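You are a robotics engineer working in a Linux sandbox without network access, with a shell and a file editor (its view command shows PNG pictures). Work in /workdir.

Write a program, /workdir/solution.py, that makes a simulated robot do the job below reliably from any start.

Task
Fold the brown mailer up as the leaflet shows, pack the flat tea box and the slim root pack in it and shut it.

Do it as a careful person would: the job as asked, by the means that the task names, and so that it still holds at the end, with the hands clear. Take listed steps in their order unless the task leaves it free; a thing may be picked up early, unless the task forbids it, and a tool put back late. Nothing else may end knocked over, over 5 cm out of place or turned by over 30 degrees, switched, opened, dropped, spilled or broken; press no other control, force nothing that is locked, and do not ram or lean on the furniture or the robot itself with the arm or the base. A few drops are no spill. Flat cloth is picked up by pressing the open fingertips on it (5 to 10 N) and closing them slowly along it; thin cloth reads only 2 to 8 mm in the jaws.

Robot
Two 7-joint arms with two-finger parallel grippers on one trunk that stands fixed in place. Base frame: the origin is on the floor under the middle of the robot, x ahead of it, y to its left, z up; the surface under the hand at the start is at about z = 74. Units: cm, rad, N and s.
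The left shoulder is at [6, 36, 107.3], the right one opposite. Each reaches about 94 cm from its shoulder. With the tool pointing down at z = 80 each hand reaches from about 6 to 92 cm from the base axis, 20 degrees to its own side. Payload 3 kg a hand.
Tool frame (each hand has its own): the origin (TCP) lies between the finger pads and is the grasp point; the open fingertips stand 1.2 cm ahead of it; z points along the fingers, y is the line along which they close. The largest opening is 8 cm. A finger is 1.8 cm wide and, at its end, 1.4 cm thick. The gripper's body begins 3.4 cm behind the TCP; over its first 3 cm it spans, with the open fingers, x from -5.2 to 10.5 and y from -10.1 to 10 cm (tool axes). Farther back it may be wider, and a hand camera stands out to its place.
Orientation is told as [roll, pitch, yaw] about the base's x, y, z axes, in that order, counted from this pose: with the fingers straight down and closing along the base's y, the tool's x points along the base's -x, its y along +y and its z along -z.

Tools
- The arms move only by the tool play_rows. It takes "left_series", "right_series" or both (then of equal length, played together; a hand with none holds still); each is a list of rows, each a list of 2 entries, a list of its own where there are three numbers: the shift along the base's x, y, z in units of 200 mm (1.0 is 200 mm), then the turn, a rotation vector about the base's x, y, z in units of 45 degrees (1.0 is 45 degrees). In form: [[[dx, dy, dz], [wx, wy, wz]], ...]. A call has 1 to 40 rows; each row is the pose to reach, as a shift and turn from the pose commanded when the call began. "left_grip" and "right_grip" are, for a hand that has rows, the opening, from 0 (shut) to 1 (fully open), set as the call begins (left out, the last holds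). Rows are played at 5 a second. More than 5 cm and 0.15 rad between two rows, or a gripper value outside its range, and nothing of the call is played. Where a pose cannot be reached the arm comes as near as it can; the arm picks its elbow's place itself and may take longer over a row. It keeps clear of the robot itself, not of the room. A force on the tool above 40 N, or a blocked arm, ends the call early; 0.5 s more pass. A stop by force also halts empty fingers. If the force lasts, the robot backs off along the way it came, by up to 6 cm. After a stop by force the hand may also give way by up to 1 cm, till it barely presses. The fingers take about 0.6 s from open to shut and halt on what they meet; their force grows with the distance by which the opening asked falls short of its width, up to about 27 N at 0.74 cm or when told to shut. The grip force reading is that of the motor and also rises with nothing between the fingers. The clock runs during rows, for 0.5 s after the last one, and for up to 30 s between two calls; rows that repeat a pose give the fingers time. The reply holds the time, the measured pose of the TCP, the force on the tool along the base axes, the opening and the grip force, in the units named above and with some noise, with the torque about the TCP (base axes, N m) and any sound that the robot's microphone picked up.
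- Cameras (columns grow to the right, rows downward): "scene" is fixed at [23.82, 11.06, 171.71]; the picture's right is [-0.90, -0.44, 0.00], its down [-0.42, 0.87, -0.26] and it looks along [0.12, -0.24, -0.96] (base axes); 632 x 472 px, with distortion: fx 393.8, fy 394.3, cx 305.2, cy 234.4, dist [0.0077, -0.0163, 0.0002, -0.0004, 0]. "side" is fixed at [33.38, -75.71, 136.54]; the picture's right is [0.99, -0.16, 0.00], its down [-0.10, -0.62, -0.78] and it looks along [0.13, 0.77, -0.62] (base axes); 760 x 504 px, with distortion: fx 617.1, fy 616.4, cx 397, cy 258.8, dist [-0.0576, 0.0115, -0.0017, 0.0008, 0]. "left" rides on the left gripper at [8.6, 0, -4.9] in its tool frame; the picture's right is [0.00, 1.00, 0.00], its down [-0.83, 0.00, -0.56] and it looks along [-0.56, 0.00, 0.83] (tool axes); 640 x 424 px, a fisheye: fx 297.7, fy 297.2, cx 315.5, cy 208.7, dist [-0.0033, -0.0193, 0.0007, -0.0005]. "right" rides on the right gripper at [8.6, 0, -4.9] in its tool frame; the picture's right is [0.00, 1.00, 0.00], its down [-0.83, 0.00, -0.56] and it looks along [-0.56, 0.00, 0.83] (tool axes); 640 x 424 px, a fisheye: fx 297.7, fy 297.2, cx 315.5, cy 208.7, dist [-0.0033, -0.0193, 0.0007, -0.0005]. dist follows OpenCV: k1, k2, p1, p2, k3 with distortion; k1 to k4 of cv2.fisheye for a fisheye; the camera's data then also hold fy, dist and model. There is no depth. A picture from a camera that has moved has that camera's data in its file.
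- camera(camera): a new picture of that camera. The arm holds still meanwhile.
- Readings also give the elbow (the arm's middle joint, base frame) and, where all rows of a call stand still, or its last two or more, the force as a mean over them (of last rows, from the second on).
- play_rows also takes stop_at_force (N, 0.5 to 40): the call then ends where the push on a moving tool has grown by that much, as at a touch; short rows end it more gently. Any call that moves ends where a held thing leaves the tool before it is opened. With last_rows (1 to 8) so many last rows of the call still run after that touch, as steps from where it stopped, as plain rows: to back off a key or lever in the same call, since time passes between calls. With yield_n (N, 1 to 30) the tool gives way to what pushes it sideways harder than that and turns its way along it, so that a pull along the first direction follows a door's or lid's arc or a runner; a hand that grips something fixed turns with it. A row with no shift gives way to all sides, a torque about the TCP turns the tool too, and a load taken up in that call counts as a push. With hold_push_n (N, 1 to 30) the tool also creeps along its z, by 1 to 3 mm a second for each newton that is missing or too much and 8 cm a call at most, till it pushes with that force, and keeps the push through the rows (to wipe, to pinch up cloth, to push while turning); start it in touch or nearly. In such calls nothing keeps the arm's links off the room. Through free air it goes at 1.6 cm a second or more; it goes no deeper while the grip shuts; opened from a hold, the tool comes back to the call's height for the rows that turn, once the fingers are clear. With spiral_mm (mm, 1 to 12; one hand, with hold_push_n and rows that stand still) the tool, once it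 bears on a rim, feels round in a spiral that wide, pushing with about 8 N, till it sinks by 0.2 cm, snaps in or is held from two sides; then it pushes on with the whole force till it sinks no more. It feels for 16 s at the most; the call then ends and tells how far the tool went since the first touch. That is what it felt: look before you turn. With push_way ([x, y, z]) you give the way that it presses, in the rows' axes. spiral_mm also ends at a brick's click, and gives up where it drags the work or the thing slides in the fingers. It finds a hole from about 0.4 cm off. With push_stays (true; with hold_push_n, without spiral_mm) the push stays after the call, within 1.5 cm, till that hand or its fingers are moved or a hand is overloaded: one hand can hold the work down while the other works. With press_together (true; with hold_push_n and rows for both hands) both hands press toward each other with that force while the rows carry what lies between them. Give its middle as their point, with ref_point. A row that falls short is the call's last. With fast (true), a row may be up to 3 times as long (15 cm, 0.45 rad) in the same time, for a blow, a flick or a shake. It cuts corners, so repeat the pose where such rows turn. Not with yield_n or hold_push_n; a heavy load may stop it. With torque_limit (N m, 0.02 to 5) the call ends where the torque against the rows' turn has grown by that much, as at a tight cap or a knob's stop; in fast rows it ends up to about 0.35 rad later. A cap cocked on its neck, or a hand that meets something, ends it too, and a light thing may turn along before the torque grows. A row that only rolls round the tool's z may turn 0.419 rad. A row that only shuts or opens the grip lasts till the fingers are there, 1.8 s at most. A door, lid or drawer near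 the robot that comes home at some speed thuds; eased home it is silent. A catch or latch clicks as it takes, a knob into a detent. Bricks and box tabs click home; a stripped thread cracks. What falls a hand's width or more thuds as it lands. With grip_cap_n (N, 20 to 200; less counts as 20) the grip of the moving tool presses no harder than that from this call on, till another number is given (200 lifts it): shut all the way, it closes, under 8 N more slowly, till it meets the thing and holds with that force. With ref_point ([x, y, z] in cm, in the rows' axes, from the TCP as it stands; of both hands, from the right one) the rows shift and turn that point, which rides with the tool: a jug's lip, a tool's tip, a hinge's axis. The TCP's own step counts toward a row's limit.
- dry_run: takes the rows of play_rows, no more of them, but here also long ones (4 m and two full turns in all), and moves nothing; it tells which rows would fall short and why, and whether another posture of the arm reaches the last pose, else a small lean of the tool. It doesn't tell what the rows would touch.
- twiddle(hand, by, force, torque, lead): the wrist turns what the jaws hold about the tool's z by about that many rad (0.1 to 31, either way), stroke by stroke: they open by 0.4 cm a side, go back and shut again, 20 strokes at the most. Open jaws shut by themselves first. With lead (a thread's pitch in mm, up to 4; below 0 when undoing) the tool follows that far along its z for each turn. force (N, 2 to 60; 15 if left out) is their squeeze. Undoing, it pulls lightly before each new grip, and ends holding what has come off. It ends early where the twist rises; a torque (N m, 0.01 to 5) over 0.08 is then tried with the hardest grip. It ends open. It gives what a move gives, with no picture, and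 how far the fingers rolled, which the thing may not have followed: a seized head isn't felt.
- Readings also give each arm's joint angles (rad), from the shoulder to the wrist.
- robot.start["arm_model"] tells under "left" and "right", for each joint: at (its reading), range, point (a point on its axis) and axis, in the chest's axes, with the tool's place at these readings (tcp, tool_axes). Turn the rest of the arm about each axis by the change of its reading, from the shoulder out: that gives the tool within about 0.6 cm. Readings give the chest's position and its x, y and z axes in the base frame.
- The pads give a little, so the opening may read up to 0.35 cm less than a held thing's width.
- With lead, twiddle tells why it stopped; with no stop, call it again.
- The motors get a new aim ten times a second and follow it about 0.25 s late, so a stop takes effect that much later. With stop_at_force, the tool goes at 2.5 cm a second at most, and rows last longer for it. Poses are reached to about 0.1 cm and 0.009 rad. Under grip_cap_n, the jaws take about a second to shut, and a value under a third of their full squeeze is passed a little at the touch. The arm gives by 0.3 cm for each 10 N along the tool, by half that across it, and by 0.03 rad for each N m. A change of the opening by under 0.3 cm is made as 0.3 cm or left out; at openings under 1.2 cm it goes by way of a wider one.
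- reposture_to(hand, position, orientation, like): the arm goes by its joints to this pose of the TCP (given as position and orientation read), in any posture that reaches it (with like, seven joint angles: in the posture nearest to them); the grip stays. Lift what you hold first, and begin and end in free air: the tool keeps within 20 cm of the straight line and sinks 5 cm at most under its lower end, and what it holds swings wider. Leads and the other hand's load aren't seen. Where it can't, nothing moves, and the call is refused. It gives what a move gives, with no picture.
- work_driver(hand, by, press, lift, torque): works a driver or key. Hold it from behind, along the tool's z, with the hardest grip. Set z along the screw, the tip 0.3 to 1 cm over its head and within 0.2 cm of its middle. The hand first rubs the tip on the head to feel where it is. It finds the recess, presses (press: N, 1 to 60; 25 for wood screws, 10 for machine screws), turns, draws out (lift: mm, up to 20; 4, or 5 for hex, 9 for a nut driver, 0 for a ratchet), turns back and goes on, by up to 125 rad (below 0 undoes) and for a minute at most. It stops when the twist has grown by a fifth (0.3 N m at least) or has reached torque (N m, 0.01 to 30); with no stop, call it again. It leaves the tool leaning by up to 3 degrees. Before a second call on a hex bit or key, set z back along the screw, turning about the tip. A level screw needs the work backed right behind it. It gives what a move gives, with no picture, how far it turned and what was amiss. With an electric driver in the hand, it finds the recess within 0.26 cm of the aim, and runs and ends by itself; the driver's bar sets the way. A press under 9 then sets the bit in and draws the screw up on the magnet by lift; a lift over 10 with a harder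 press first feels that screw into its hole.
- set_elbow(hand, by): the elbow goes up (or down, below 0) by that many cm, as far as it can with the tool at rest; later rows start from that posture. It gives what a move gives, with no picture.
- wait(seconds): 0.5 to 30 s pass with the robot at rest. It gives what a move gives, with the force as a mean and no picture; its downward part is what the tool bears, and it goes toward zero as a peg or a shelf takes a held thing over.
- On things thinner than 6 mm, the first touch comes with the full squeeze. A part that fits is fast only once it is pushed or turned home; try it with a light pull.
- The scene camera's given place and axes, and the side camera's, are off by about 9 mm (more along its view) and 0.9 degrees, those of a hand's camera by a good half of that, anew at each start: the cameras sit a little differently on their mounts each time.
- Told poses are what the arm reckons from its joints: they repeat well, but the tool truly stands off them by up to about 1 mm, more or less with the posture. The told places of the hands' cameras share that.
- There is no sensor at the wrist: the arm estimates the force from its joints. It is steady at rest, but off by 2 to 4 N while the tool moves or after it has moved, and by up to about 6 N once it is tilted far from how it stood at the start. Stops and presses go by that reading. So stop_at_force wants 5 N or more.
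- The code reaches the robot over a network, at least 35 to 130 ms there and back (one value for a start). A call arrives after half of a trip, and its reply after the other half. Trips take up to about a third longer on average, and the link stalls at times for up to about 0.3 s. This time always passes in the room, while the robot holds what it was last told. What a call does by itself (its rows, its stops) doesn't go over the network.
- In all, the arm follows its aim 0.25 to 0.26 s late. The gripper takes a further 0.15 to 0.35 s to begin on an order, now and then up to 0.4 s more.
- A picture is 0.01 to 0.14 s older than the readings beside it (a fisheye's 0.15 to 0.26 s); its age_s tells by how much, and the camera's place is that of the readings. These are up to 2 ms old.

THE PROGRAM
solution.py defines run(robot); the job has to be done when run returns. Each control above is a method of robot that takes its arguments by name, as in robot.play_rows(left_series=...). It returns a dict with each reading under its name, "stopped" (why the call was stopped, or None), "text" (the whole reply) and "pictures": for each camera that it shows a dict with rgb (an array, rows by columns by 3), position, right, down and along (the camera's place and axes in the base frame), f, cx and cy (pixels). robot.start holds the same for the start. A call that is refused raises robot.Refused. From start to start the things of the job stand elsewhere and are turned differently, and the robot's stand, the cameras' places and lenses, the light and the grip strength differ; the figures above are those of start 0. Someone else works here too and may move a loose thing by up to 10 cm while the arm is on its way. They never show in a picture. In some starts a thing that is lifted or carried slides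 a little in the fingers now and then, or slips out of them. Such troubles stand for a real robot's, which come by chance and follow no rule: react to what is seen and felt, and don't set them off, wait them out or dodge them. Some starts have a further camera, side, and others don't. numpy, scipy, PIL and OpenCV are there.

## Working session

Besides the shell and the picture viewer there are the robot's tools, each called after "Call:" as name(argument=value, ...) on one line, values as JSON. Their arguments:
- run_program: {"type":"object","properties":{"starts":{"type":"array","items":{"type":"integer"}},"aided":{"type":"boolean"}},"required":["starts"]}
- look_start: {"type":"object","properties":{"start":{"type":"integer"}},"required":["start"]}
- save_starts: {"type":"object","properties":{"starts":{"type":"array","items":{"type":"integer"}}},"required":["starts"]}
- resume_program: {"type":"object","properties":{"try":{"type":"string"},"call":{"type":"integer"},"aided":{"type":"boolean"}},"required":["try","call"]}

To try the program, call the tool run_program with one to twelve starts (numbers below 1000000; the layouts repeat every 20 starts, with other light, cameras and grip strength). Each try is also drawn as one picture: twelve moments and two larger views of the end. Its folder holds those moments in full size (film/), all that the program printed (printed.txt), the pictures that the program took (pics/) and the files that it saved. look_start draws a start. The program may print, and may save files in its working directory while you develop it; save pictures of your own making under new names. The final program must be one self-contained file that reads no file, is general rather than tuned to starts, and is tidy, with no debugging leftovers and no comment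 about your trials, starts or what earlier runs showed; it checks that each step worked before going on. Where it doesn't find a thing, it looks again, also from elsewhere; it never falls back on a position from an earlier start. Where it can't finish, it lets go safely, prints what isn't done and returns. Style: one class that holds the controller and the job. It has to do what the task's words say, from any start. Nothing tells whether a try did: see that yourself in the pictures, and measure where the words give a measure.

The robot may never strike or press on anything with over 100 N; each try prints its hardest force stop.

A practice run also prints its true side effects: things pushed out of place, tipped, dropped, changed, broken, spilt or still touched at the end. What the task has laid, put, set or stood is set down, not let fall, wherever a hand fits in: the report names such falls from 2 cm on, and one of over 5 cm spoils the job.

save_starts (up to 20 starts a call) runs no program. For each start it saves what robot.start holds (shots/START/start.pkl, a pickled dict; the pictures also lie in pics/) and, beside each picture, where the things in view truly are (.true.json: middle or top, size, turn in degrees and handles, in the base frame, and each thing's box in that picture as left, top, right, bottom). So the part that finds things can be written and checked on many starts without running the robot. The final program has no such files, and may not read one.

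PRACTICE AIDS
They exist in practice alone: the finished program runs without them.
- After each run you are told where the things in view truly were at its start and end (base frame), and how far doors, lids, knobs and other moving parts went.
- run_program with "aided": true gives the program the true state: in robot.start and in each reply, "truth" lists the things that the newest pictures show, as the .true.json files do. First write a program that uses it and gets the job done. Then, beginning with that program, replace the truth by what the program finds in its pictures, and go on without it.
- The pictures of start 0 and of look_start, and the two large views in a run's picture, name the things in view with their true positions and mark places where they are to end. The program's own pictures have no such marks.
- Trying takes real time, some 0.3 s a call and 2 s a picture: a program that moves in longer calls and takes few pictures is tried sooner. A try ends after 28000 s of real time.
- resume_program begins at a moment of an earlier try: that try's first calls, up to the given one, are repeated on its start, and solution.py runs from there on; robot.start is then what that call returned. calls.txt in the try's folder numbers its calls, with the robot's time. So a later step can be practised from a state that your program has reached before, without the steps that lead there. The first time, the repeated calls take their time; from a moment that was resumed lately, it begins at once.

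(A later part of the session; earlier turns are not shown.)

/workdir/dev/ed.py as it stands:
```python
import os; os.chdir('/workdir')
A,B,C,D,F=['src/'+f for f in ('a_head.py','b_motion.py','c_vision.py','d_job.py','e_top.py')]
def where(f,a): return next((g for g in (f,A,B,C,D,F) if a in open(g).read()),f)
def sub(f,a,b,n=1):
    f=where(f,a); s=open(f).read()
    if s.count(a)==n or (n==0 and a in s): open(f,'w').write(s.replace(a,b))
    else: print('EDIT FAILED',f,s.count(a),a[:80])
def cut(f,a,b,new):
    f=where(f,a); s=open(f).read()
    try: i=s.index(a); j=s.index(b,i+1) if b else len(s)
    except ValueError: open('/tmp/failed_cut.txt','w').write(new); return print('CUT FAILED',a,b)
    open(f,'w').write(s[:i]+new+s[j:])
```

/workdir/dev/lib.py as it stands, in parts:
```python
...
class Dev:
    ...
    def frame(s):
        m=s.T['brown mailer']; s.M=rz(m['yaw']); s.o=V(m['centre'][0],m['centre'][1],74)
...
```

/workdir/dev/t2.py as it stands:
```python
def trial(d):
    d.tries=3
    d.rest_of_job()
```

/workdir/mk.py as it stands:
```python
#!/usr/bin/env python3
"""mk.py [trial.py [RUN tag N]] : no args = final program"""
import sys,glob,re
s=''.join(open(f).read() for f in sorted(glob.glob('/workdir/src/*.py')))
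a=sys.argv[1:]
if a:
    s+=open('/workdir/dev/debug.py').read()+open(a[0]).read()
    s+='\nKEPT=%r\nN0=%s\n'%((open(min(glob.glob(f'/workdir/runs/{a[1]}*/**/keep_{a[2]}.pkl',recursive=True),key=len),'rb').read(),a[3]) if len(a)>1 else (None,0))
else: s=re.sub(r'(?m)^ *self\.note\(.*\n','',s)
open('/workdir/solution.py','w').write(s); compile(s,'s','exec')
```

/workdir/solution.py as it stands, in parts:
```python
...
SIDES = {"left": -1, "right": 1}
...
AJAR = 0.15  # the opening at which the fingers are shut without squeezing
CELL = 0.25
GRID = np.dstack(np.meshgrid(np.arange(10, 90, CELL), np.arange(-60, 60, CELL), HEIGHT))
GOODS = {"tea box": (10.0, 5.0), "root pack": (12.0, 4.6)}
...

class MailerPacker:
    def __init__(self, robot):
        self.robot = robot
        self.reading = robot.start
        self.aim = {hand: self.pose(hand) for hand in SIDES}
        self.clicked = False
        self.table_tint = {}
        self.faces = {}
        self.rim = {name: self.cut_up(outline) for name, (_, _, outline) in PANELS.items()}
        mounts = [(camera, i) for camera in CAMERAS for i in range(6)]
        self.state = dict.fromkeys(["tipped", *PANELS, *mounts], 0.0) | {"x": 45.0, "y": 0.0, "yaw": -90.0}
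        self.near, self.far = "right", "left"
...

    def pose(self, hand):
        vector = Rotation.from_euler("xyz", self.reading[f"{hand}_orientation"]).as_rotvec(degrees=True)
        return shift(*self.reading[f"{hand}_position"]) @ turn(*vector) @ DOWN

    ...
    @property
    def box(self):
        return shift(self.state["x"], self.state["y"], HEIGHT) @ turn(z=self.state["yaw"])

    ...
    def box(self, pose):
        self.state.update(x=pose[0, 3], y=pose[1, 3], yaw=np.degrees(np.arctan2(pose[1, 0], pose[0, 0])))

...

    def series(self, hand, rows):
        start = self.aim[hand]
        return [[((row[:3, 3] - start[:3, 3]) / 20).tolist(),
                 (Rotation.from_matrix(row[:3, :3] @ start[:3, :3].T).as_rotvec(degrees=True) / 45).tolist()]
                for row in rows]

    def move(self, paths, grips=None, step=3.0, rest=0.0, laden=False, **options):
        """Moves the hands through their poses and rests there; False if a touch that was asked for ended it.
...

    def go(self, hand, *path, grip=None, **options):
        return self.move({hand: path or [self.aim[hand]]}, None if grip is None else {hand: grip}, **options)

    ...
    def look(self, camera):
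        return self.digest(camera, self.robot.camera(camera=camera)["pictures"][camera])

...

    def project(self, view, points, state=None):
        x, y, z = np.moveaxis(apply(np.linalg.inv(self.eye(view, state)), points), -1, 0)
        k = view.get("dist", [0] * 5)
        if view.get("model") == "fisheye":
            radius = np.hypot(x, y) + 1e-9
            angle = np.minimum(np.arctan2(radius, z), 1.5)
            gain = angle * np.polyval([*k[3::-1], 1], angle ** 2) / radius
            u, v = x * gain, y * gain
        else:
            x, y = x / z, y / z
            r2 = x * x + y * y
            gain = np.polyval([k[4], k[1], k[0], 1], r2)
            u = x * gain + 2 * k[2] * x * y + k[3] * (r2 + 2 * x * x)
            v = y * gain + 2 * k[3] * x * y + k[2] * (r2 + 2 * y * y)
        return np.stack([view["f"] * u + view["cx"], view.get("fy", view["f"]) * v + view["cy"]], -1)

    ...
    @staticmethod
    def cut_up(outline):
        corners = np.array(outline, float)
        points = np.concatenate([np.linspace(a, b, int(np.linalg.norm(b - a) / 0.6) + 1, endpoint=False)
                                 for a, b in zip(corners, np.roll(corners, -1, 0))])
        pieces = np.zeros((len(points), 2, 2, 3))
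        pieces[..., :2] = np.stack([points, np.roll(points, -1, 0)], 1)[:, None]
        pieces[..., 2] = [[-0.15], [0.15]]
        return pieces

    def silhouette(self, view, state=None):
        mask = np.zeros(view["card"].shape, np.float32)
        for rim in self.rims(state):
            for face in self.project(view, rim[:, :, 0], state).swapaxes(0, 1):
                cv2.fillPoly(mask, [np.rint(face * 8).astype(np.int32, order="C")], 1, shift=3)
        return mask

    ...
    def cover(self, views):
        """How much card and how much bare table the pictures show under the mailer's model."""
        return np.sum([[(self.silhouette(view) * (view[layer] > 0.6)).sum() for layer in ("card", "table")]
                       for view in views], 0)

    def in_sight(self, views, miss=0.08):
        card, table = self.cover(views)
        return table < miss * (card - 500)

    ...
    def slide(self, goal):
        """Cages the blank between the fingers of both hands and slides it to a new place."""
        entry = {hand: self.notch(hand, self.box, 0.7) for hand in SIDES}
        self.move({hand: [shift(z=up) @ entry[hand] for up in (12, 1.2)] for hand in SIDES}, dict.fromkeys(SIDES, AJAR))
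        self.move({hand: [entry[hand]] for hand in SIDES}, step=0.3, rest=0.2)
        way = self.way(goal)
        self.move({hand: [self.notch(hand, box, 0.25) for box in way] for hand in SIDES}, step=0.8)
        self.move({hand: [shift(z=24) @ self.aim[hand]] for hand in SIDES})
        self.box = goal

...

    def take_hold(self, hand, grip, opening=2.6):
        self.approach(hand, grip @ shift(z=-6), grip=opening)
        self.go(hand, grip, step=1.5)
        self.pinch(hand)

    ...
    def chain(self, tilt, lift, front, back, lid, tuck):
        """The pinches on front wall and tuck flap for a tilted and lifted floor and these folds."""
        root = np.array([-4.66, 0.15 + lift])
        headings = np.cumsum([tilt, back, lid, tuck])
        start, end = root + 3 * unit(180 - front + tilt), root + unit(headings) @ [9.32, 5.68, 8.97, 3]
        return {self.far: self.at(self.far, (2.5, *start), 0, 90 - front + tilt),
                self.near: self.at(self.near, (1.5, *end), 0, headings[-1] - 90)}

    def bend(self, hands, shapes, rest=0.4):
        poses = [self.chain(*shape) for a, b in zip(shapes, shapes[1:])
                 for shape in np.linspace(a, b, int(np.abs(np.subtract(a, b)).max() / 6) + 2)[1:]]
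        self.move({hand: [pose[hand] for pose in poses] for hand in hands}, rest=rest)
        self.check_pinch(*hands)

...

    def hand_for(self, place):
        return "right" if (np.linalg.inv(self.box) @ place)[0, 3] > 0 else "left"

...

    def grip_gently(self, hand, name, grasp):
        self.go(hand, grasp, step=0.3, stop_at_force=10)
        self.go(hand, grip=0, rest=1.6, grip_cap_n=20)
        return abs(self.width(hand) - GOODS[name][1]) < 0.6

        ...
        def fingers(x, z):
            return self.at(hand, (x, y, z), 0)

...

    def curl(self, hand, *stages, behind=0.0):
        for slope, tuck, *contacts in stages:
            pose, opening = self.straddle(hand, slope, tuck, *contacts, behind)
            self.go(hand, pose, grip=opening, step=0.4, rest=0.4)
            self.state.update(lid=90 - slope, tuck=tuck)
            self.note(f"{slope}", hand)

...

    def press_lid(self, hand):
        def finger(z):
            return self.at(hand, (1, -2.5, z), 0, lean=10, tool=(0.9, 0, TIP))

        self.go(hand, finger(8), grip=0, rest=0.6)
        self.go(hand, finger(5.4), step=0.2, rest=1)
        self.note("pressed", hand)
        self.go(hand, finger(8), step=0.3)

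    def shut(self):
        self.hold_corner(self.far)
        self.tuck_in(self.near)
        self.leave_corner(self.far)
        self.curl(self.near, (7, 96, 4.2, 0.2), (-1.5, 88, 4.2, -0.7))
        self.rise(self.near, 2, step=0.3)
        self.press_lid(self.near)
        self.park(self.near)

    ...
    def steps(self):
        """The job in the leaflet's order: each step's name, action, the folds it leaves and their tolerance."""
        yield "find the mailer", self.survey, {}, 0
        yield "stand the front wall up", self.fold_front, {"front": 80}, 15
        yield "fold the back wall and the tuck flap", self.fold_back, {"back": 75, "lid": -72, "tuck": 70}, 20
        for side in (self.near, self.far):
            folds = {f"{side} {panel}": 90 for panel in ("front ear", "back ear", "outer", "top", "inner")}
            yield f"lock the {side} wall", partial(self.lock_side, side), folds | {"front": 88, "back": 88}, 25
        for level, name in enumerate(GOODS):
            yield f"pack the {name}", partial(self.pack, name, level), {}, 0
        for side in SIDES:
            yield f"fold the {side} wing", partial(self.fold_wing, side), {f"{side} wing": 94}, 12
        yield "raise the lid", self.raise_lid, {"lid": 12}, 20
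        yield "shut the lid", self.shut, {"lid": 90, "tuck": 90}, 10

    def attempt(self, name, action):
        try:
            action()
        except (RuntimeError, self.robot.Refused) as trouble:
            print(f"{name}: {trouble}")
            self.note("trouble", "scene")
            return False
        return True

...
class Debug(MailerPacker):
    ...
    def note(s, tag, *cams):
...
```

```bash
cd /workdir && cat > /tmp/e.py <<'EOF'
exec(open('/workdir/dev/ed.py').read())
sub(D,'''        self.move({hand: [entry[hand]] for hand in SIDES}, step=0.3, rest=0.2)
''','''        views = [self.look(hand) for hand in SIDES]
        self.note(f"cage {np.divide(*self.cover(views)[::-1]):.3f}")
        if not self.in_sight(views):
            raise RuntimeError("it has been moved")
        self.move({hand: [entry[hand]] for hand in SIDES}, step=0.3, rest=0.2)
''')
def doc(sig,text):
    sub(D,sig+'\n',sig+'\n        """'+text+'"""\n')
sub(A,'class MailerPacker:\n','class MailerPacker:\n    """Drives the arms, keeps a model of the mailer fitted to the pictures and does the job step by step."""\n\n')
doc('    def pose(self, hand):',"The measured pose of a hand's tool.")
doc('    def box(self):',"The pose of the mailer's frame.")
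doc('    def series(self, hand, rows):',"These poses as play_rows takes them.")
doc('    def go(self, hand, *path, grip=None, **options):',"Moves one hand; with no path, only its fingers.")
doc('    def project(self, view, points, state=None):',"The pixels at which a picture shows these points.")
doc('    def cut_up(outline):',"An outline in short pieces, on both faces of the card.")
doc('    def silhouette(self, view, state=None):',"The part of a picture that the mailer's model covers.")
doc('    def in_sight(self, views, miss=0.08):',"Whether the pictures show the mailer where its model is.")
doc('    def take_hold(self, hand, grip, opening=2.6):',"Slips the fingers over the card's rim to this pose and pinches it.")
doc('    def bend(self, hands, shapes, rest=0.4):',"Takes the pinched blank through these shapes of the chain.")
doc('    def hand_for(self, place):',"The hand on whose side of the mailer a place lies.")
doc('    def grip_gently(self, hand, name, grasp):',"Comes down to a grasp and shuts the fingers softly; True if they hold the thing.")
doc('    def curl(self, hand, *stages, behind=0.0):',"Takes lid and flap through these angles between the open fingers.")
doc('    def press_lid(self, hand):',"Presses the lid home near its front edge.")
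doc('    def shut(self):',"Tucks the flap in and brings the lid down.")
doc('    def attempt(self, name, action):',"Whether an action ran without trouble.")
sub(F,"The job in the leaflet's order: each step's name, action, the folds it leaves and their tolerance.","Each step's name, its action, the folds it leaves and their tolerance.")
sub(A,"CELL = 0.25\n","CELL = 0.25  # of the maps of the table\n")
EOF
python3 /tmp/e.py; ./mk.py && awk 'length>120 {print FILENAME": "FNR}' solution.py; python3 -m pyflakes solution.py 2>&1 | head; ./mk.py dev/t2.py
```

```text
python3.13: No module named pyflakes
```

Call:
run_program(starts=[23,27,32,34,35,36,38,39], aided=true)

```text
start 23: the program ran to its end; ended at 751 s after 409 calls; force stops 0; side effects: none; picture: runs/087_start23/film.png
truly, at the start (base frame, cm): brown mailer middle [49.5, 6.9, 74.1], turned -18.0 degrees; flat tea box middle [47.6, -12.0, 74.8], turned -146.0 degrees; brown mailer inside top [49.7, 7.2, 74.3], turned -18.0 degrees; slim root pack middle [39.8, 36.9, 74.8], turned 113.0 degrees; brown mailer front wall middle [47.2, -0.2, 74.1], turned to 0.0 degrees (shut 90.0, open 0.0); brown mailer left front ear middle [38.2, 2.9, 74.1], turned to -0.0 degrees (shut 90.0, open 0.0); brown mailer tuck flap middle [56.4, 27.6, 74.1], turned to -0.0 degrees (shut 90.0, open 0.0); brown mailer left outer wall middle [39.4, 10.2, 74.1], turned to -0.0 degrees (shut 90.0, open 0.0); brown mailer lid middle [54.2, 21.0, 74.1], turned to -0.0 degrees (shut 90.0, open 0.0); brown mailer right front ear middle [56.2, -3.1, 74.1], turned to -0.0 degrees (shut 90.0, open 0.0); brown mailer left lid wing middle [45.9, 23.7, 74.1], turned to 0.0 degrees (shut 90.0, open 0.0);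 brown mailer left wall top middle [36.4, 11.2, 74.1], turned to -0.0 degrees (shut 90.0, open 0.0); brown mailer left inner wall middle [33.4, 12.2, 74.1], turned to -0.0 degrees (shut 90.0, open 0.0); brown mailer right lid wing middle [62.5, 18.2, 74.1], turned to 0.0 degrees (shut 90.0, open 0.0); brown mailer back wall middle [51.9, 14.0, 74.1], turned to -0.0 degrees (shut 90.0, open 0.0); brown mailer right outer wall middle [59.7, 3.5, 74.1], turned to -0.0 degrees (shut 90.0, open 0.0)
truly, at the end (base frame, cm): brown mailer middle [47.3, 10.9, 74.1], turned -85.0 degrees; flat tea box middle [47.3, 10.8, 75.1], turned -85.0 degrees; brown mailer inside top [47.7, 11.0, 74.3], turned -85.0 degrees; slim root pack middle [47.7, 10.4, 76.8], turned 95.0 degrees; basket middle [50.1, -49.8, 76.5], turned -85.0 degrees; brown mailer left wall top middle [46.7, 18.4, 79.9], turned to 90.4 degrees (shut 90.0, open 0.0); muslin middle [61.8, -27.8, 75.8], its own corners [[71.1, -28.3, 74.5], [66.5, -22.0, 74.1], [53.3, -22.0, 74.1], [59.5, -37.7, 74.1]], 23% lying open; brown mailer left outer wall middle [46.6, 18.8, 77.0], turned to 89.5 degrees (shut 90.0, open 0.0); brown mailer left back ear middle [49.2, 18.6, 76.8], turned to 89.4 degrees (shut 90.0, open 0.0); brown mailer left lid wing middle [46.9, 17.5, 77.6], turned to 93.2 degrees (shut 90.0, open 0.0); brown mailer left inner wall middle [46.7, 18.0, 77.1], turned to 88.9 degrees (shut 90.0, open 0.0); brown mailer left front ear middle [44.0, 18.2, 76.9], turned to 89.4 degrees (shut 90.0, open 0.0); steel platter middle [67.5, -48.3, 75.2], turned -85.0 degrees; brown mailer lid middle [47.3, 10.9, 79.6], turned to 91.5 degrees (shut 90.0, open 0.0); brown mailer back wall middle [51.9, 11.3,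 77.0], turned to 91.2 degrees (shut 90.0, open 0.0); brown mailer tuck flap middle [42.9, 10.6, 76.9], turned to 88.0 degrees (shut 90.0, open 0.0)
truly, parts that move: brown mailer front wall turns from 90 (shut) to 0 (open) degrees: 0 at the start, 0 to 137.2 on the way, 89.3 at the end; brown mailer left front ear turns from 90 (shut) to 0 (open) degrees: -0 at the start, -5.2 to 153.9 on the way, 89.4 at the end; brown mailer tuck flap turns from 90 (shut) to 0 (open) degrees: -0 at the start, -0 to 127.3 on the way, 88 at the end; brown mailer left outer wall turns from 90 (shut) to 0 (open) degrees: -0 at the start, -1.9 to 90.5 on the way, 89.5 at the end; brown mailer lid turns from 90 (shut) to 0 (open) degrees: -0 at the start, -123.2 to 91.5 on the way, 91.5 at the end; brown mailer right front ear turns from 90 (shut) to 0 (open) degrees: -0 at the start, -5.2 to 155.5 on the way, 89.4 at the end; brown mailer left lid wing turns from 90 (shut) to 0 (open) degrees: 0 at the start, 0 to 161.3 on the way, 93.2 at the end; brown mailer left wall top turns from 90 (shut) to 0 (open) degrees: -0 at the start, -1.7 to 99 on the way, 90.4 at the end
ALL DONE

start 27: the program ran to its end; ended at 763 s after 428 calls; force stops 0; side effects: none; picture: runs/087_start27/film.png
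truly, at the start (base frame, cm): brown mailer middle [38.2, 4.0, 74.1], turned -115.0 degrees; flat tea box middle [38.8, -24.9, 74.8], turned -175.0 degrees; brown mailer inside top [38.6, 3.9, 74.3], turned -115.0 degrees; slim root pack middle [42.2, 33.3, 74.8], turned -136.0 degrees; brown mailer right lid wing middle [48.0, -10.2, 74.1], turned to 0.0 degrees (shut 90.0, open 0.0); brown mailer left inner wall middle [45.4, 19.4, 74.1], turned to -0.0 degrees (shut 90.0, open 0.0); brown mailer tuck flap middle [58.0, -5.2, 74.1], turned to -0.0 degrees (shut 90.0, open 0.0); brown mailer lid middle [51.7, -2.2, 74.1], turned to -0.0 degrees (shut 90.0, open 0.0); brown mailer right back ear middle [40.9, -7.7, 74.1], turned to 0.0 degrees (shut 90.0, open 0.0); brown mailer left wall top middle [44.1, 16.6, 74.1], turned to -0.0 degrees (shut 90.0, open 0.0); muslin middle [50.9, -36.2, 75.8], its own corners [[60.2, -37.4, 74.5], [56.0, -30.8, 74.1], [42.8, -29.8, 74.1], [47.9, -46.0, 74.1]], 23% lying open; brown mailer left outer wall middle [42.7, 13.7, 74.1], turned to -0.0 degrees (shut 90.0, open 0.0); brown mailer back wall middle [45.0, 0.9, 74.1], turned to -0.0 degrees (shut 90.0, open 0.0); brown mailer left front ear middle [35.6, 15.8, 74.1], turned to -0.0 degrees (shut 90.0, open 0.0); brown mailer right wall top middle [32.3, -8.5, 74.1], turned to -0.0 degrees (shut 90.0, open 0.0); brown mailer left back ear middle [48.9, 9.5, 74.1], turned to 0.0 degrees (shut 90.0, open 0.0)
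truly, at the end (base frame, cm): brown mailer middle [46.2, 0.5, 74.1], turned -88.0 degrees; flat tea box middle [46.3, 0.4, 75.1], turned -88.0 degrees; brown mailer inside top [46.6, 0.5, 74.3], turned -88.0 degrees; slim root pack middle [46.4, 0.5, 76.8], turned -88.0 degrees; muslin middle [50.9, -36.2, 75.8], its own corners [[60.2, -37.4, 74.5], [56.0, -30.8, 74.1], [42.8, -29.8, 74.1], [47.9, -46.0, 74.1]], 23% lying open; steel platter middle [55.1, -57.1, 75.2], turned -89.0 degrees; basket middle [37.6, -57.3, 76.5], turned -89.0 degrees; folded yellow t-shirt middle [44.6, 63.4, 76.9], turned -88.0 degrees; folded yellow t-shirt middle [46.3, 63.9, 74.9], turned -91.0 degrees; brown mailer left wall top middle [45.9, 8.0, 79.9], turned to 90.3 degrees (shut 90.0, open 0.0); brown mailer right wall top middle [46.5, -7.0, 79.8], turned to 94.1 degrees (shut 90.0, open 0.0); brown mailer left outer wall middle [45.9, 8.4, 77.0], turned to 89.5 degrees (shut 90.0, open 0.0); brown mailer left back ear middle [48.5, 8.1, 76.8], turned to 89.4 degrees (shut 90.0, open 0.0); brown mailer left inner wall middle [45.9, 7.7, 77.1], turned to 89.0 degrees (shut 90.0, open 0.0); brown mailer left front ear middle [43.2, 7.9, 76.9], turned to 89.4 degrees (shut 90.0, open 0.0); brown mailer left lid wing middle [46.1, 7.1, 77.6], turned to 92.7 degrees (shut 90.0, open 0.0)
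truly, parts that move: brown mailer right lid wing turns from 90 (shut) to 0 (open) degrees: 0 at the start, -1.5 to 161.4 on the way, 93.3 at the end; brown mailer left inner wall turns from 90 (shut) to 0 (open) degrees: -0 at the start, -0 to 111.6 on the way, 89 at the end; brown mailer tuck flap turns from 90 (shut) to 0 (open) degrees: -0 at the start, -0.2 to 126.9 on the way, 88 at the end; brown mailer lid turns from 90 (shut) to 0 (open) degrees: -0 at the start, -122.8 to 91.5 on the way, 91.5 at the end; brown mailer right back ear turns from 90 (shut) to 0 (open) degrees: 0 at the start, -7.2 to 155.1 on the way, 89.4 at the end; brown mailer left wall top turns from 90 (shut) to 0 (open) degrees: -0 at the start, -2.8 to 98.9 on the way, 90.3 at the end; brown mailer left outer wall turns from 90 (shut) to 0 (open) degrees: -0 at the start, -0 to 90.4 on the way, 89.5 at the end; brown mailer back wall turns from 90 (shut) to 0 (open) degrees: -0 at the start, -7.1 to 138.2 on the way, 91.3 at the end
fold the back wall and the tuck flap: an arm was held up
let go: an arm was held up
ALL DONE

start 32: the program ran to its end; ended at 852 s after 457 calls; force stops 0; side effects: none; picture: runs/087_start32/film.png
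truly, at the start (base frame, cm): brown mailer middle [45.7, -14.4, 74.1], turned -129.0 degrees; flat tea box middle [42.8, -36.9, 74.8], turned 176.0 degrees; brown mailer inside top [46.0, -14.7, 74.3], turned -129.0 degrees; slim root pack middle [58.4, 11.7, 74.8], turned 59.0 degrees; muslin middle [57.3, -51.7, 75.8], its own corners [[66.4, -53.9, 74.5], [63.0, -46.9, 74.1], [50.0, -44.5, 74.1], [53.2, -61.1, 74.1]], 23% lying open; brown mailer right lid wing middle [51.8, -30.5, 74.1], turned to 0.0 degrees (shut 90.0, open 0.0); brown mailer right back ear middle [45.5, -26.4, 74.1], turned to 0.0 degrees (shut 90.0, open 0.0); brown mailer left front ear middle [45.9, -2.4, 74.1], turned to -0.0 degrees (shut 90.0, open 0.0); brown mailer left inner wall middle [56.3, -1.1, 74.1], turned to -0.0 degrees (shut 90.0, open 0.0); brown mailer right inner wall middle [35.1, -27.7, 74.1], turned to -0.0 degrees (shut 90.0, open 0.0); brown mailer left wall top middle [54.4, -3.6, 74.1], turned to -0.0 degrees (shut 90.0, open 0.0); brown mailer right wall top middle [37.0, -25.2, 74.1], turned to -0.0 degrees (shut 90.0, open 0.0); brown mailer left outer wall middle [52.4, -6.0, 74.1], turned to -0.0 degrees (shut 90.0, open 0.0); brown mailer right outer wall middle [39.0, -22.8, 74.1], turned to -0.0 degrees (shut 90.0, open 0.0); brown mailer lid middle [57.3, -23.7, 74.1], turned to -0.0 degrees (shut 90.0, open 0.0); brown mailer tuck flap middle [62.7, -28.0, 74.1], turned to -0.0 degrees (shut 90.0, open 0.0)
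truly, at the end (base frame, cm): brown mailer middle [45.5, -4.9, 74.2], turned -99.0 degrees; flat tea box middle [45.4, -4.8, 75.2], turned -99.0 degrees; brown mailer inside top [45.9, -5.0, 74.3], turned -99.0 degrees; slim root pack middle [45.4, -5.4, 76.8], turned 79.0 degrees; folded yellow t-shirt middle [62.1, 47.9, 76.9], turned -95.0 degrees; muslin middle [57.3, -51.7, 75.8], its own corners [[66.4, -53.9, 74.5], [63.0, -46.9, 74.1], [50.0, -44.5, 74.1], [53.2, -61.1, 74.1]], 23% lying open; folded yellow t-shirt middle [63.9, 48.3, 74.9], turned -97.0 degrees; brown mailer right wall top middle [44.3, -12.3, 79.9], turned to 90.5 degrees (shut 90.0, open 0.0); brown mailer right outer wall middle [44.3, -12.7, 77.0], turned to 89.5 degrees (shut 90.0, open 0.0); brown mailer right back ear middle [46.9, -12.7, 76.8], turned to 89.4 degrees (shut 90.0, open 0.0); brown mailer right lid wing middle [44.6, -11.6, 77.6], turned to 88.9 degrees (shut 90.0, open 0.0); brown mailer right inner wall middle [44.4, -12.0, 77.1], turned to 88.8 degrees (shut 90.0, open 0.0); brown mailer right front ear middle [41.7, -11.9, 76.9], turned to 89.4 degrees (shut 90.0, open 0.0); basket middle [41.7, -71.2, 76.5], turned -96.0 degrees; brown mailer lid middle [45.5, -4.9, 79.6], turned to 91.5 degrees (shut 90.0, open 0.0); brown mailer back wall middle [50.0, -5.6, 77.0], turned to 91.3 degrees (shut 90.0, open 0.0)
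truly, parts that move: brown mailer right lid wing turns from 90 (shut) to 0 (open) degrees: 0 at the start, 0 to 161 on the way, 88.9 at the end; brown mailer right back ear turns from 90 (shut) to 0 (open) degrees: 0 at the start, -9.3 to 140.8 on the way, 89.4 at the end; brown mailer left front ear turns from 90 (shut) to 0 (open) degrees: -0 at the start, -4.8 to 154.5 on the way, 89.4 at the end; brown mailer left inner wall turns from 90 (shut) to 0 (open) degrees: -0 at the start, -0.4 to 109.1 on the way, 84.4 at the end; brown mailer right inner wall turns from 90 (shut) to 0 (open) degrees: -0 at the start, -0 to 109.9 on the way, 88.8 at the end; brown mailer left wall top turns from 90 (shut) to 0 (open) degrees: -0 at the start, -2.5 to 99.3 on the way, 94.8 at the end; brown mailer right wall top turns from 90 (shut) to 0 (open) degrees: -0 at the start, -3.1 to 98.4 on the way, 90.5 at the end; brown mailer left outer wall turns from 90 (shut) to 0 (open) degrees: -0 at the start, -0 to 90.5 on the way, 89.5 at the end
ALL DONE

start 34: the program ran to its end; ended at 759 s after 407 calls; force stops 0; side effects: none; picture: runs/087_start34/film.png
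truly, at the start (base frame, cm): brown mailer middle [44.5, -4.6, 74.1], turned -162.0 degrees; flat tea box middle [35.3, -33.4, 74.8], turned -31.0 degrees; brown mailer inside top [44.6, -5.0, 74.3], turned -162.0 degrees; slim root pack middle [41.2, 25.3, 74.8], turned -9.0 degrees; leaflet middle [73.8, 2.2, 87.3], turned -77.0 degrees; muslin middle [51.0, -44.6, 75.8], its own corners [[60.2, -46.0, 74.5], [56.2, -39.3, 74.1], [43.1, -38.1, 74.1], [47.8, -54.3, 74.1]], 23% lying open; brown mailer tuck flap middle [51.3, -25.3, 74.1], turned to -0.0 degrees (shut 90.0, open 0.0); brown mailer left inner wall middle [60.7, 0.6, 74.1], turned to -0.0 degrees (shut 90.0, open 0.0); brown mailer left front ear middle [51.3, 5.3, 74.1], turned to -0.0 degrees (shut 90.0, open 0.0); brown mailer lid middle [49.1, -18.7, 74.1], turned to -0.0 degrees (shut 90.0, open 0.0); brown mailer left lid wing middle [57.4, -16.0, 74.1], turned to 0.0 degrees (shut 90.0, open 0.0); brown mailer left wall top middle [57.7, -0.3, 74.1], turned to -0.0 degrees (shut 90.0, open 0.0); brown mailer right lid wing middle [40.8, -21.4, 74.1], turned to 0.0 degrees (shut 90.0, open 0.0); brown mailer left outer wall middle [54.7, -1.3, 74.1], turned to -0.0 degrees (shut 90.0, open 0.0); steel platter middle [54.8, -65.6, 75.2], turned -90.0 degrees; brown mailer back wall middle [46.8, -11.8, 74.1], turned to -0.0 degrees (shut 90.0, open 0.0)
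truly, at the end (base frame, cm): brown mailer middle [45.9, 0.3, 74.1], turned -89.0 degrees; flat tea box middle [46.0, 0.3, 75.1], turned -90.0 degrees; brown mailer inside top [46.3, 0.3, 74.3], turned -89.0 degrees; slim root pack middle [46.2, 0.4, 76.8], turned -88.0 degrees; muslin middle [51.0, -44.6, 75.8], its own corners [[60.2, -46.0, 74.5], [56.2, -39.3, 74.1], [43.1, -38.1, 74.1], [47.8, -54.3, 74.1]], 23% lying open; folded yellow t-shirt middle [46.5, 55.1, 76.9], turned -89.0 degrees; folded yellow t-shirt middle [48.2, 55.6, 74.9], turned -92.0 degrees; steel platter middle [54.8, -65.6, 75.2], turned -90.0 degrees; basket middle [37.3, -65.5, 76.5], turned -90.0 degrees; brown mailer left wall top middle [45.8, 7.8, 79.9], turned to 90.3 degrees (shut 90.0, open 0.0); brown mailer right wall top middle [45.9, -7.3, 79.9], turned to 90.1 degrees (shut 90.0, open 0.0); brown mailer left outer wall middle [45.8, 8.1, 77.0], turned to 89.5 degrees (shut 90.0, open 0.0); brown mailer left back ear middle [48.4, 7.8, 76.8], turned to 89.4 degrees (shut 90.0, open 0.0); brown mailer right outer wall middle [46.0, -7.6, 77.0], turned to 89.5 degrees (shut 90.0, open 0.0); brown mailer left inner wall middle [45.8, 7.4, 77.1], turned to 89.0 degrees (shut 90.0, open 0.0); brown mailer left front ear middle [43.1, 7.7, 76.9], turned to 89.4 degrees (shut 90.0, open 0.0)
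truly, parts that move: brown mailer tuck flap turns from 90 (shut) to 0 (open) degrees: -0 at the start, -0.1 to 127.1 on the way, 88 at the end; brown mailer left inner wall turns from 90 (shut) to 0 (open) degrees: -0 at the start, -0 to 109.5 on the way, 89 at the end; brown mailer left front ear turns from 90 (shut) to 0 (open) degrees: -0 at the start, -6.8 to 155 on the way, 89.4 at the end; brown mailer lid turns from 90 (shut) to 0 (open) degrees: -0 at the start, -123.6 to 91.5 on the way, 91.5 at the end; brown mailer left lid wing turns from 90 (shut) to 0 (open) degrees: 0 at the start, -1.5 to 161.9 on the way, 92.8 at the end; brown mailer left wall top turns from 90 (shut) to 0 (open) degrees: -0 at the start, -2.5 to 99.3 on the way, 90.3 at the end; brown mailer right lid wing turns from 90 (shut) to 0 (open) degrees: 0 at the start, 0 to 161.4 on the way, 93.4 at the end; brown mailer left outer wall turns from 90 (shut) to 0 (open) degrees: -0 at the start, -0 to 90.4 on the way, 89.5 at the end
ALL DONE

start 35: the program ran to its end; ended at 783 s after 433 calls; force stops 0; side effects: none; picture: runs/087_start35/film.png
truly, at the start (base frame, cm): brown mailer middle [35.6, 10.9, 74.1], turned -70.0 degrees; flat tea box middle [33.6, -20.9, 74.8], turned -146.0 degrees; brown mailer inside top [36.0, 11.1, 74.3], turned -70.0 degrees; slim root pack middle [35.6, 38.4, 74.8], turned 104.0 degrees; brown mailer right back ear middle [45.7, 4.5, 74.1], turned to 0.0 degrees (shut 90.0, open 0.0); brown mailer right lid wing middle [52.5, 7.7, 74.1], turned to 0.0 degrees (shut 90.0, open 0.0); brown mailer right inner wall middle [41.4, -5.0, 74.1], turned to -0.0 degrees (shut 90.0, open 0.0); brown mailer right wall top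 middle [40.3, -2.1, 74.1], turned to -0.0 degrees (shut 90.0, open 0.0); brown mailer right outer wall middle [39.2, 0.9, 74.1], turned to -0.0 degrees (shut 90.0, open 0.0); brown mailer lid middle [49.6, 16.0, 74.1], turned to -0.0 degrees (shut 90.0, open 0.0); brown mailer back wall middle [42.7, 13.5, 74.1], turned to -0.0 degrees (shut 90.0, open 0.0); brown mailer right front ear middle [31.9, -0.5, 74.1], turned to -0.0 degrees (shut 90.0, open 0.0); brown mailer tuck flap middle [56.1, 18.3, 74.1], turned to -0.0 degrees (shut 90.0, open 0.0); brown mailer left lid wing middle [46.6, 24.2, 74.1], turned to 0.0 degrees (shut 90.0, open 0.0); leaflet middle [76.7, 15.1, 87.3], turned -95.0 degrees; brown mailer left back ear middle [39.3, 22.4, 74.1], turned to 0.0 degrees (shut 90.0, open 0.0)
truly, at the end (base frame, cm): brown mailer middle [45.6, 1.1, 74.1], turned -89.0 degrees; flat tea box middle [45.8, 1.1, 75.1], turned -88.0 degrees; brown mailer inside top [46.0, 1.1, 74.3], turned -89.0 degrees; slim root pack middle [45.8, 0.7, 76.8], turned 94.0 degrees; muslin middle [52.9, -31.6, 75.8], its own corners [[62.1, -32.6, 74.5], [57.8, -26.1, 74.1], [44.7, -25.2, 74.1], [50.0, -41.4, 74.1]], 23% lying open; basket middle [39.9, -52.9, 76.5], turned -88.0 degrees; steel platter middle [57.4, -52.4, 75.2], turned -88.0 degrees; folded yellow t-shirt middle [44.7, 67.9, 76.9], turned -87.0 degrees; brown mailer left wall top middle [45.5, 8.7, 79.9], turned to 90.3 degrees (shut 90.0, open 0.0); folded yellow t-shirt middle [46.4, 68.4, 74.9], turned -90.0 degrees; leaflet middle [78.0, 24.0, 87.3], turned -105.0 degrees; brown mailer left outer wall middle [45.5, 9.0, 77.0], turned to 89.5 degrees (shut 90.0, open 0.0); brown mailer left back ear middle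 [48.0, 8.7, 76.8], turned to 89.4 degrees (shut 90.0, open 0.0); brown mailer right wall top middle [45.7, -6.4, 79.9], turned to 89.8 degrees (shut 90.0, open 0.0); brown mailer left inner wall middle [45.5, 8.3, 77.1], turned to 89.0 degrees (shut 90.0, open 0.0); brown mailer left front ear middle [42.8, 8.6, 76.9], turned to 89.4 degrees (shut 90.0, open 0.0)
truly, parts that move: brown mailer right back ear turns from 90 (shut) to 0 (open) degrees: 0 at the start, -8.2 to 150.5 on the way, 89.4 at the end; brown mailer right lid wing turns from 90 (shut) to 0 (open) degrees: 0 at the start, -0.8 to 160.6 on the way, 89.6 at the end; brown mailer right inner wall turns from 90 (shut) to 0 (open) degrees: -0 at the start, -0 to 110.5 on the way, 89.5 at the end; brown mailer right wall top turns from 90 (shut) to 0 (open) degrees: -0 at the start, -2.5 to 99 on the way, 89.8 at the end; brown mailer right outer wall turns from 90 (shut) to 0 (open) degrees: -0 at the start, -0 to 90.5 on the way, 89.5 at the end; brown mailer lid turns from 90 (shut) to 0 (open) degrees: -0 at the start, -127.5 to 91.5 on the way, 91.5 at the end; brown mailer back wall turns from 90 (shut) to 0 (open) degrees: -0 at the start, -7.2 to 138.7 on the way, 91.3 at the end; brown mailer right front ear turns from 90 (shut) to 0 (open) degrees: -0 at the start, -7.3 to 158.1 on the way, 89.4 at the end
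ALL DONE

start 36: the program ran to its end; ended at 775 s after 427 calls; force stops 0; side effects: none; picture: runs/087_start36/film.png
truly, at the start (base frame, cm): brown mailer middle [37.9, -2.7, 74.1], turned -78.0 degrees; flat tea box middle [39.2, -30.9, 74.8], turned -13.0 degrees; brown mailer inside top [38.3, -2.6, 74.3], turned -78.0 degrees; slim root pack middle [39.0, 27.5, 74.8], turned -101.0 degrees; brown mailer left lid wing middle [50.5, 9.0, 74.1], turned to 0.0 degrees (shut 90.0, open 0.0); brown mailer left back ear middle [43.1, 8.1, 74.1], turned to 0.0 degrees (shut 90.0, open 0.0); brown mailer left inner wall middle [34.3, 13.9, 74.1], turned to -0.0 degrees (shut 90.0, open 0.0); brown mailer left wall top middle [35.0, 10.8, 74.1], turned to -0.0 degrees (shut 90.0, open 0.0); brown mailer left outer wall middle [35.6, 7.7, 74.1], turned to -0.0 degrees (shut 90.0, open 0.0); muslin middle [48.9, -44.4, 75.8], its own corners [[57.9, -46.8, 74.5], [54.6, -39.7, 74.1], [41.7, -37.0, 74.1], [44.6, -53.7, 74.1]], 23% lying open; brown mailer right inner wall middle [41.5, -19.3, 74.1], turned to -0.0 degrees (shut 90.0, open 0.0); brown mailer lid middle [52.4, 0.4, 74.1], turned to -0.0 degrees (shut 90.0, open 0.0); brown mailer back wall middle [45.3, -1.1, 74.1], turned to -0.0 degrees (shut 90.0, open 0.0); brown mailer right wall top middle [40.9, -16.3, 74.1], turned to -0.0 degrees (shut 90.0, open 0.0); brown mailer tuck flap middle [59.2, 1.9, 74.1], turned to -0.0 degrees (shut 90.0, open 0.0); brown mailer right back ear middle [47.1, -10.4, 74.1], turned to 0.0 degrees (shut 90.0, open 0.0)
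truly, at the end (base frame, cm): brown mailer middle [46.2, -2.1, 74.1], turned -98.0 degrees; flat tea box middle [46.1, -2.2, 75.1], turned -96.0 degrees; brown mailer inside top [46.6, -2.2, 74.3], turned -98.0 degrees; slim root pack middle [46.7, -2.7, 76.8], turned -100.0 degrees; muslin middle [48.9, -44.4, 75.8], its own corners [[57.9, -46.8, 74.5], [54.6, -39.7, 74.1], [41.7, -37.0, 74.1], [44.6, -53.7, 74.1]], 23% lying open; folded yellow t-shirt middle [55.4, 55.2, 76.9], turned -96.0 degrees; folded yellow t-shirt middle [57.2, 55.5, 74.9], turned -98.0 degrees; steel platter middle [50.3, -65.7, 75.2], turned -97.0 degrees; brown mailer right wall top middle [45.2, -9.6, 79.9], turned to 90.1 degrees (shut 90.0, open 0.0); basket middle [33.0, -63.6, 76.5], turned -97.0 degrees; brown mailer right outer wall middle [45.2, -9.9, 77.0], turned to 89.5 degrees (shut 90.0, open 0.0); brown mailer right back ear middle [47.8, -9.9, 76.8], turned to 89.4 degrees (shut 90.0, open 0.0); brown mailer right lid wing middle [45.5, -8.8, 77.6], turned to 89.0 degrees (shut 90.0, open 0.0); brown mailer right inner wall middle [45.3, -9.2, 77.1], turned to 89.2 degrees (shut 90.0, open 0.0); brown mailer right front ear middle [42.6, -9.2, 76.9], turned to 89.4 degrees (shut 90.0, open 0.0); brown mailer left wall top middle [47.2, 5.3, 79.9], turned to 90.2 degrees (shut 90.0, open 0.0)
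truly, parts that move: brown mailer left lid wing turns from 90 (shut) to 0 (open) degrees: 0 at the start, -1.5 to 161.2 on the way, 93.3 at the end; brown mailer left back ear turns from 90 (shut) to 0 (open) degrees: 0 at the start, -9.1 to 161.4 on the way, 89.4 at the end; brown mailer left inner wall turns from 90 (shut) to 0 (open) degrees: -0 at the start, -0 to 109.9 on the way, 89.1 at the end; brown mailer left wall top turns from 90 (shut) to 0 (open) degrees: -0 at the start, -3 to 98.9 on the way, 90.2 at the end; brown mailer left outer wall turns from 90 (shut) to 0 (open) degrees: -0 at the start, -0 to 90.5 on the way, 89.5 at the end; brown mailer right inner wall turns from 90 (shut) to 0 (open) degrees: -0 at the start, -0 to 111.5 on the way, 89.2 at the end; brown mailer lid turns from 90 (shut) to 0 (open) degrees: -0 at the start, -123 to 91.5 on the way, 91.5 at the end; brown mailer back wall turns from 90 (shut) to 0 (open) degrees: -0 at the start, -7.3 to 139.1 on the way, 91.3 at the end
ALL DONE

start 38: the program ran to its end; ended at 806 s after 423 calls; force stops 0; side effects: none; picture: runs/087_start38/film.png
truly, at the start (base frame, cm): brown mailer middle [42.0, 3.2, 74.1], turned -107.0 degrees; flat tea box middle [43.3, -25.8, 74.8], turned 24.0 degrees; brown mailer inside top [42.4, 3.1, 74.3], turned -107.0 degrees; slim root pack middle [32.5, 27.4, 74.8], turned 57.0 degrees; brown mailer right lid wing middle [53.5, -9.6, 74.1], turned to 0.0 degrees (shut 90.0, open 0.0); brown mailer right back ear middle [46.2, -8.0, 74.1], turned to 0.0 degrees (shut 90.0, open 0.0); brown mailer left inner wall middle [47.1, 19.4, 74.1], turned to -0.0 degrees (shut 90.0, open 0.0); brown mailer left wall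 top middle [46.2, 16.5, 74.1], turned to -0.0 degrees (shut 90.0, open 0.0); brown mailer right wall top middle [37.9, -10.0, 74.1], turned to -0.0 degrees (shut 90.0, open 0.0); brown mailer right outer wall middle [38.8, -7.0, 74.1], turned to -0.0 degrees (shut 90.0, open 0.0); brown mailer right inner wall middle [36.9, -13.0, 74.1], turned to -0.0 degrees (shut 90.0, open 0.0); brown mailer lid middle [56.2, -1.2, 74.1], turned to -0.0 degrees (shut 90.0, open 0.0); brown mailer back wall middle [49.2, 1.0, 74.1], turned to -0.0 degrees (shut 90.0, open 0.0); brown mailer left outer wall middle [45.2, 13.4, 74.1], turned to -0.0 degrees (shut 90.0, open 0.0); brown mailer left back ear middle [51.9, 10.1, 74.1], turned to 0.0 degrees (shut 90.0, open 0.0); brown mailer tuck flap middle [62.8, -3.3, 74.1], turned to -0.0 degrees (shut 90.0, open 0.0)
truly, at the end (base frame, cm): brown mailer middle [44.5, 0.9, 74.1], turned -92.0 degrees; flat tea box middle [44.6, 0.8, 75.1], turned 88.0 degrees; brown mailer inside top [44.9, 0.9, 74.3], turned -92.0 degrees; slim root pack middle [44.8, 0.7, 76.8], turned 89.0 degrees; muslin middle [48.7, -40.4, 75.8], its own corners [[57.9, -41.8, 74.5], [53.9, -35.1, 74.1], [40.8, -33.8, 74.1], [45.4, -50.1, 74.1]], 23% lying open; folded yellow t-shirt middle [44.6, 59.3, 76.9], turned -89.0 degrees; folded yellow t-shirt middle [46.3, 59.8, 74.9], turned -92.0 degrees; steel platter middle [52.4, -61.4, 75.2], turned -91.0 degrees; basket middle [34.9, -61.2, 76.5], turned -91.0 degrees; brown mailer left wall top middle [44.7, 8.4, 79.9], turned to 90.1 degrees (shut 90.0, open 0.0); brown mailer left outer wall middle [44.7, 8.8, 77.0], turned to 89.5 degrees (shut 90.0, open 0.0); brown mailer right wall top middle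 [44.2, -6.6, 79.9], turned to 90.3 degrees (shut 90.0, open 0.0); brown mailer left back ear middle [47.3, 8.4, 76.8], turned to 89.4 degrees (shut 90.0, open 0.0); brown mailer left inner wall middle [44.7, 8.1, 77.1], turned to 89.2 degrees (shut 90.0, open 0.0); brown mailer left front ear middle [42.0, 8.5, 76.9], turned to 89.4 degrees (shut 90.0, open 0.0); brown mailer left lid wing middle [44.8, 7.5, 77.6], turned to 93.5 degrees (shut 90.0, open 0.0)
truly, parts that move: brown mailer right lid wing turns from 90 (shut) to 0 (open) degrees: 0 at the start, -0.8 to 160.7 on the way, 93.1 at the end; brown mailer right back ear turns from 90 (shut) to 0 (open) degrees: 0 at the start, -9.7 to 158.5 on the way, 89.4 at the end; brown mailer left inner wall turns from 90 (shut) to 0 (open) degrees: -0 at the start, -0 to 110.1 on the way, 89.2 at the end; brown mailer left wall top turns from 90 (shut) to 0 (open) degrees: -0 at the start, -2.7 to 99.2 on the way, 90.1 at the end; brown mailer right wall top turns from 90 (shut) to 0 (open) degrees: -0 at the start, -3.3 to 99.4 on the way, 90.3 at the end; brown mailer right outer wall turns from 90 (shut) to 0 (open) degrees: -0 at the start, -0 to 90.5 on the way, 89.5 at the end; brown mailer right inner wall turns from 90 (shut) to 0 (open) degrees: -0 at the start, -0 to 110.2 on the way, 89 at the end; brown mailer lid turns from 90 (shut) to 0 (open) degrees: -0 at the start, -123.9 to 91.5 on the way, 91.5 at the end
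pack the tea box: it has slipped out of the fingers
ALL DONE

start 39: the program ran to its end; ended at 738 s after 407 calls; force stops 0; side effects: none; picture: runs/087_start39/film.png
truly, at the start (base frame, cm): brown mailer middle [55.5, -10.2, 74.1], turned -55.0 degrees; flat tea box middle [56.5, -32.2, 74.8], turned 123.0 degrees; brown mailer inside top [55.8, -9.9, 74.3], turned -55.0 degrees; slim root pack middle [53.4, 23.9, 74.8], turned -94.0 degrees; brown mailer left lid wing middle [62.7, 5.5, 74.1], turned to 0.0 degrees (shut 90.0, open 0.0); brown mailer left back ear middle [56.1, 1.8, 74.1], turned to 0.0 degrees (shut 90.0, open 0.0); brown mailer tuck flap middle [73.4, 2.2, 74.1], turned to -0.0 degrees (shut 90.0, open 0.0); brown mailer lid middle [67.7, -1.7, 74.1], turned to -0.0 degrees (shut 90.0, open 0.0); brown mailer left inner wall middle [45.8, 3.8, 74.1], turned to -0.0 degrees (shut 90.0, open 0.0); brown mailer left wall top middle [47.6, 1.3, 74.1], turned to -0.0 degrees (shut 90.0, open 0.0); brown mailer left outer wall middle [49.4, -1.4, 74.1], turned to -0.0 degrees (shut 90.0, open 0.0); brown mailer back wall middle [61.7, -5.9, 74.1], turned to -0.0 degrees (shut 90.0, open 0.0); muslin middle [61.8, -46.2, 75.8], its own corners [[71.0, -47.9, 74.5], [67.2, -41.1, 74.1], [54.2, -39.3, 74.1], [58.2, -55.7, 74.1]], 23% lying open; brown mailer right lid wing middle [72.6, -8.9, 74.1], turned to 0.0 degrees (shut 90.0, open 0.0); brown mailer left front ear middle [44.0, -6.5, 74.1], turned to -0.0 degrees (shut 90.0, open 0.0); brown mailer right front ear middle [54.8, -22.2, 74.1], turned to -0.0 degrees (shut 90.0, open 0.0)
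truly, at the end (base frame, cm): brown mailer middle [47.5, -3.4, 74.1], turned -93.0 degrees; flat tea box middle [47.7, -3.3, 75.1], turned 88.0 degrees; brown mailer inside top [47.9, -3.4, 74.3], turned -93.0 degrees; slim root pack middle [47.9, -4.0, 76.8], turned -92.0 degrees; muslin middle [61.8, -46.2, 75.8], its own corners [[71.0, -47.9, 74.5], [67.2, -41.1, 74.1], [54.2, -39.3, 74.1], [58.2, -55.7, 74.1]], 23% lying open; folded yellow t-shirt middle [61.5, 53.6, 76.9], turned -92.0 degrees; folded yellow t-shirt middle [63.2, 54.0, 74.9], turned -94.0 degrees; brown mailer right wall top middle [47.2, -10.9, 79.9], turned to 89.6 degrees (shut 90.0, open 0.0); basket middle [47.3, -66.4, 76.5], turned -93.0 degrees; brown mailer right outer wall middle [47.1, -11.3, 77.0], turned to 89.5 degrees (shut 90.0, open 0.0); brown mailer right back ear middle [49.7, -11.1, 76.8], turned to 89.4 degrees (shut 90.0, open 0.0); brown mailer right inner wall middle [47.2, -10.6, 77.1], turned to 89.7 degrees (shut 90.0, open 0.0); brown mailer right lid wing middle [47.4, -10.1, 77.6], turned to 89.5 degrees (shut 90.0, open 0.0); brown mailer right front ear middle [44.5, -10.8, 76.9], turned to 89.4 degrees (shut 90.0, open 0.0); steel platter middle [64.8, -67.3, 75.2], turned -93.0 degrees; brown mailer left wall top middle [47.9, 4.1, 79.9], turned to 89.6 degrees (shut 90.0, open 0.0)
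truly, parts that move: brown mailer left lid wing turns from 90 (shut) to 0 (open) degrees: 0 at the start, -1.5 to 160.8 on the way, 92.9 at the end; brown mailer left back ear turns from 90 (shut) to 0 (open) degrees: 0 at the start, -9.7 to 155 on the way, 89.4 at the end; brown mailer tuck flap turns from 90 (shut) to 0 (open) degrees: -0 at the start, -0 to 127.2 on the way, 88 at the end; brown mailer lid turns from 90 (shut) to 0 (open) degrees: -0 at the start, -123.9 to 91.5 on the way, 91.5 at the end; brown mailer left inner wall turns from 90 (shut) to 0 (open) degrees: -0 at the start, -0 to 109.2 on the way, 89.7 at the end; brown mailer left wall top turns from 90 (shut) to 0 (open) degrees: -0 at the start, -2.3 to 99.1 on the way, 89.6 at the end; brown mailer left outer wall turns from 90 (shut) to 0 (open) degrees: -0 at the start, -0 to 90.4 on the way, 89.5 at the end; brown mailer back wall turns from 90 (shut) to 0 (open) degrees: -0 at the start, -7.6 to 139.4 on the way, 91.3 at the end
ALL DONE
```

```bash
cd /workdir; cp -r src src_087; grep -h cage runs/087*/notes.txt | awk '{printf "%s ", $3}'; echo; for s in 23 27 32 34 35 36 38 39; do echo "== $s $(grep KEEP runs/087_start$s/notes.txt | awk '{printf "%d ", $3-p; p=$3}') sq=$(grep -c square runs/087_start$s/notes.txt)"; done; dev/nt 087_start27 'KEEP 1' 22
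```

```text
0.006 0.004 0.005 0.007 0.003 0.004 0.004 0.002 
== 23 29 35 35 77 66 31 29 23 23 21 40  sq=0
== 27 30 33 56 77 65 29 30 23 23 21 41  sq=0
== 32 29 34 35 78 64 30 78 23 24 22 40  sq=0
== 34 29 35 35 76 64 30 29 24 23 21 41  sq=0
== 35 30 34 35 102 65 29 30 23 23 21 41  sq=1
== 36 29 35 35 95 65 30 29 23 24 21 41  sq=1
== 38 29 34 35 76 65 46 30 23 23 21 41  sq=0
== 39 29 34 35 76 64 30 30 23 23 22 41  sq=0
KEEP 1 63 113.5
71 offer tilt16 f51
76 creased e(-0.07,-0.98,0.0) tilt34 f88 b-6 l-95 t127
83 press -0.61 f79 b7 l-11 t90 Fr(-2,-0,16)
 >> 84 174.2 ['left hand out of reach, approached as far as the arm can: row 23 (row 23: the arm would meet the other arm; short by 0.6 cm and 0.017 rad)']
 >> 85 174.9 ['left hand out of reach, approached as far as the arm can: row 1 (row 1: the arm would meet the other arm; short by 1.2 cm and 0.035 rad)']
 >> 86 175.7 ['left hand out of reach, approached as far as the arm can: row 1 (row 1: the arm would meet the other arm; short by 2.0 cm and 0.052 rad)']
fold the back wall and the tuck flap: an arm was held up
87 trouble b120 l-105 t55 Fr(-2,-3,16)
 >> 89 178.8 ['left hand out of reach, approached as far as the arm can: row 1 (row 1: the arm would meet the other arm; short by 0.6 cm and 0.0 rad)']
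 >> 90 179.6 ['left hand out of reach, approached as far as the arm can: row 1 (row 1: the arm would meet the other arm; short by 0.9 cm and 0.0 rad)']
 >> 91 180.3 ['left hand out of reach, approached as far as the arm can: row 1 (row 1: the arm would meet the other arm; short by 0.9 cm and 0.0 rad)']
let go: an arm was held up
92 trouble b100 l-80 t60 Fr(-2,-3,16)
100 measured 2 0.003 79 60 -53 62 0 b59 l-52 t62
107 press -0.65 l-50 t74 Fr(-1,-2,15)
109 driven b138 l-110 t48 Lbe-7 Rbe-7 Fl(1,6,4) Fr(-1,-2,15)
119 measured 2 0.003 79 73 -67 71 0 b74 l-68 t70 Lbe-1 Rbe-1
KEEP 2 119 236.9
125 measured 2 0.002 88 67 -66 71 0 f88 b70
128 ear Lfe153
130 rest Lfe86
133 ear b72 Lbe140
```

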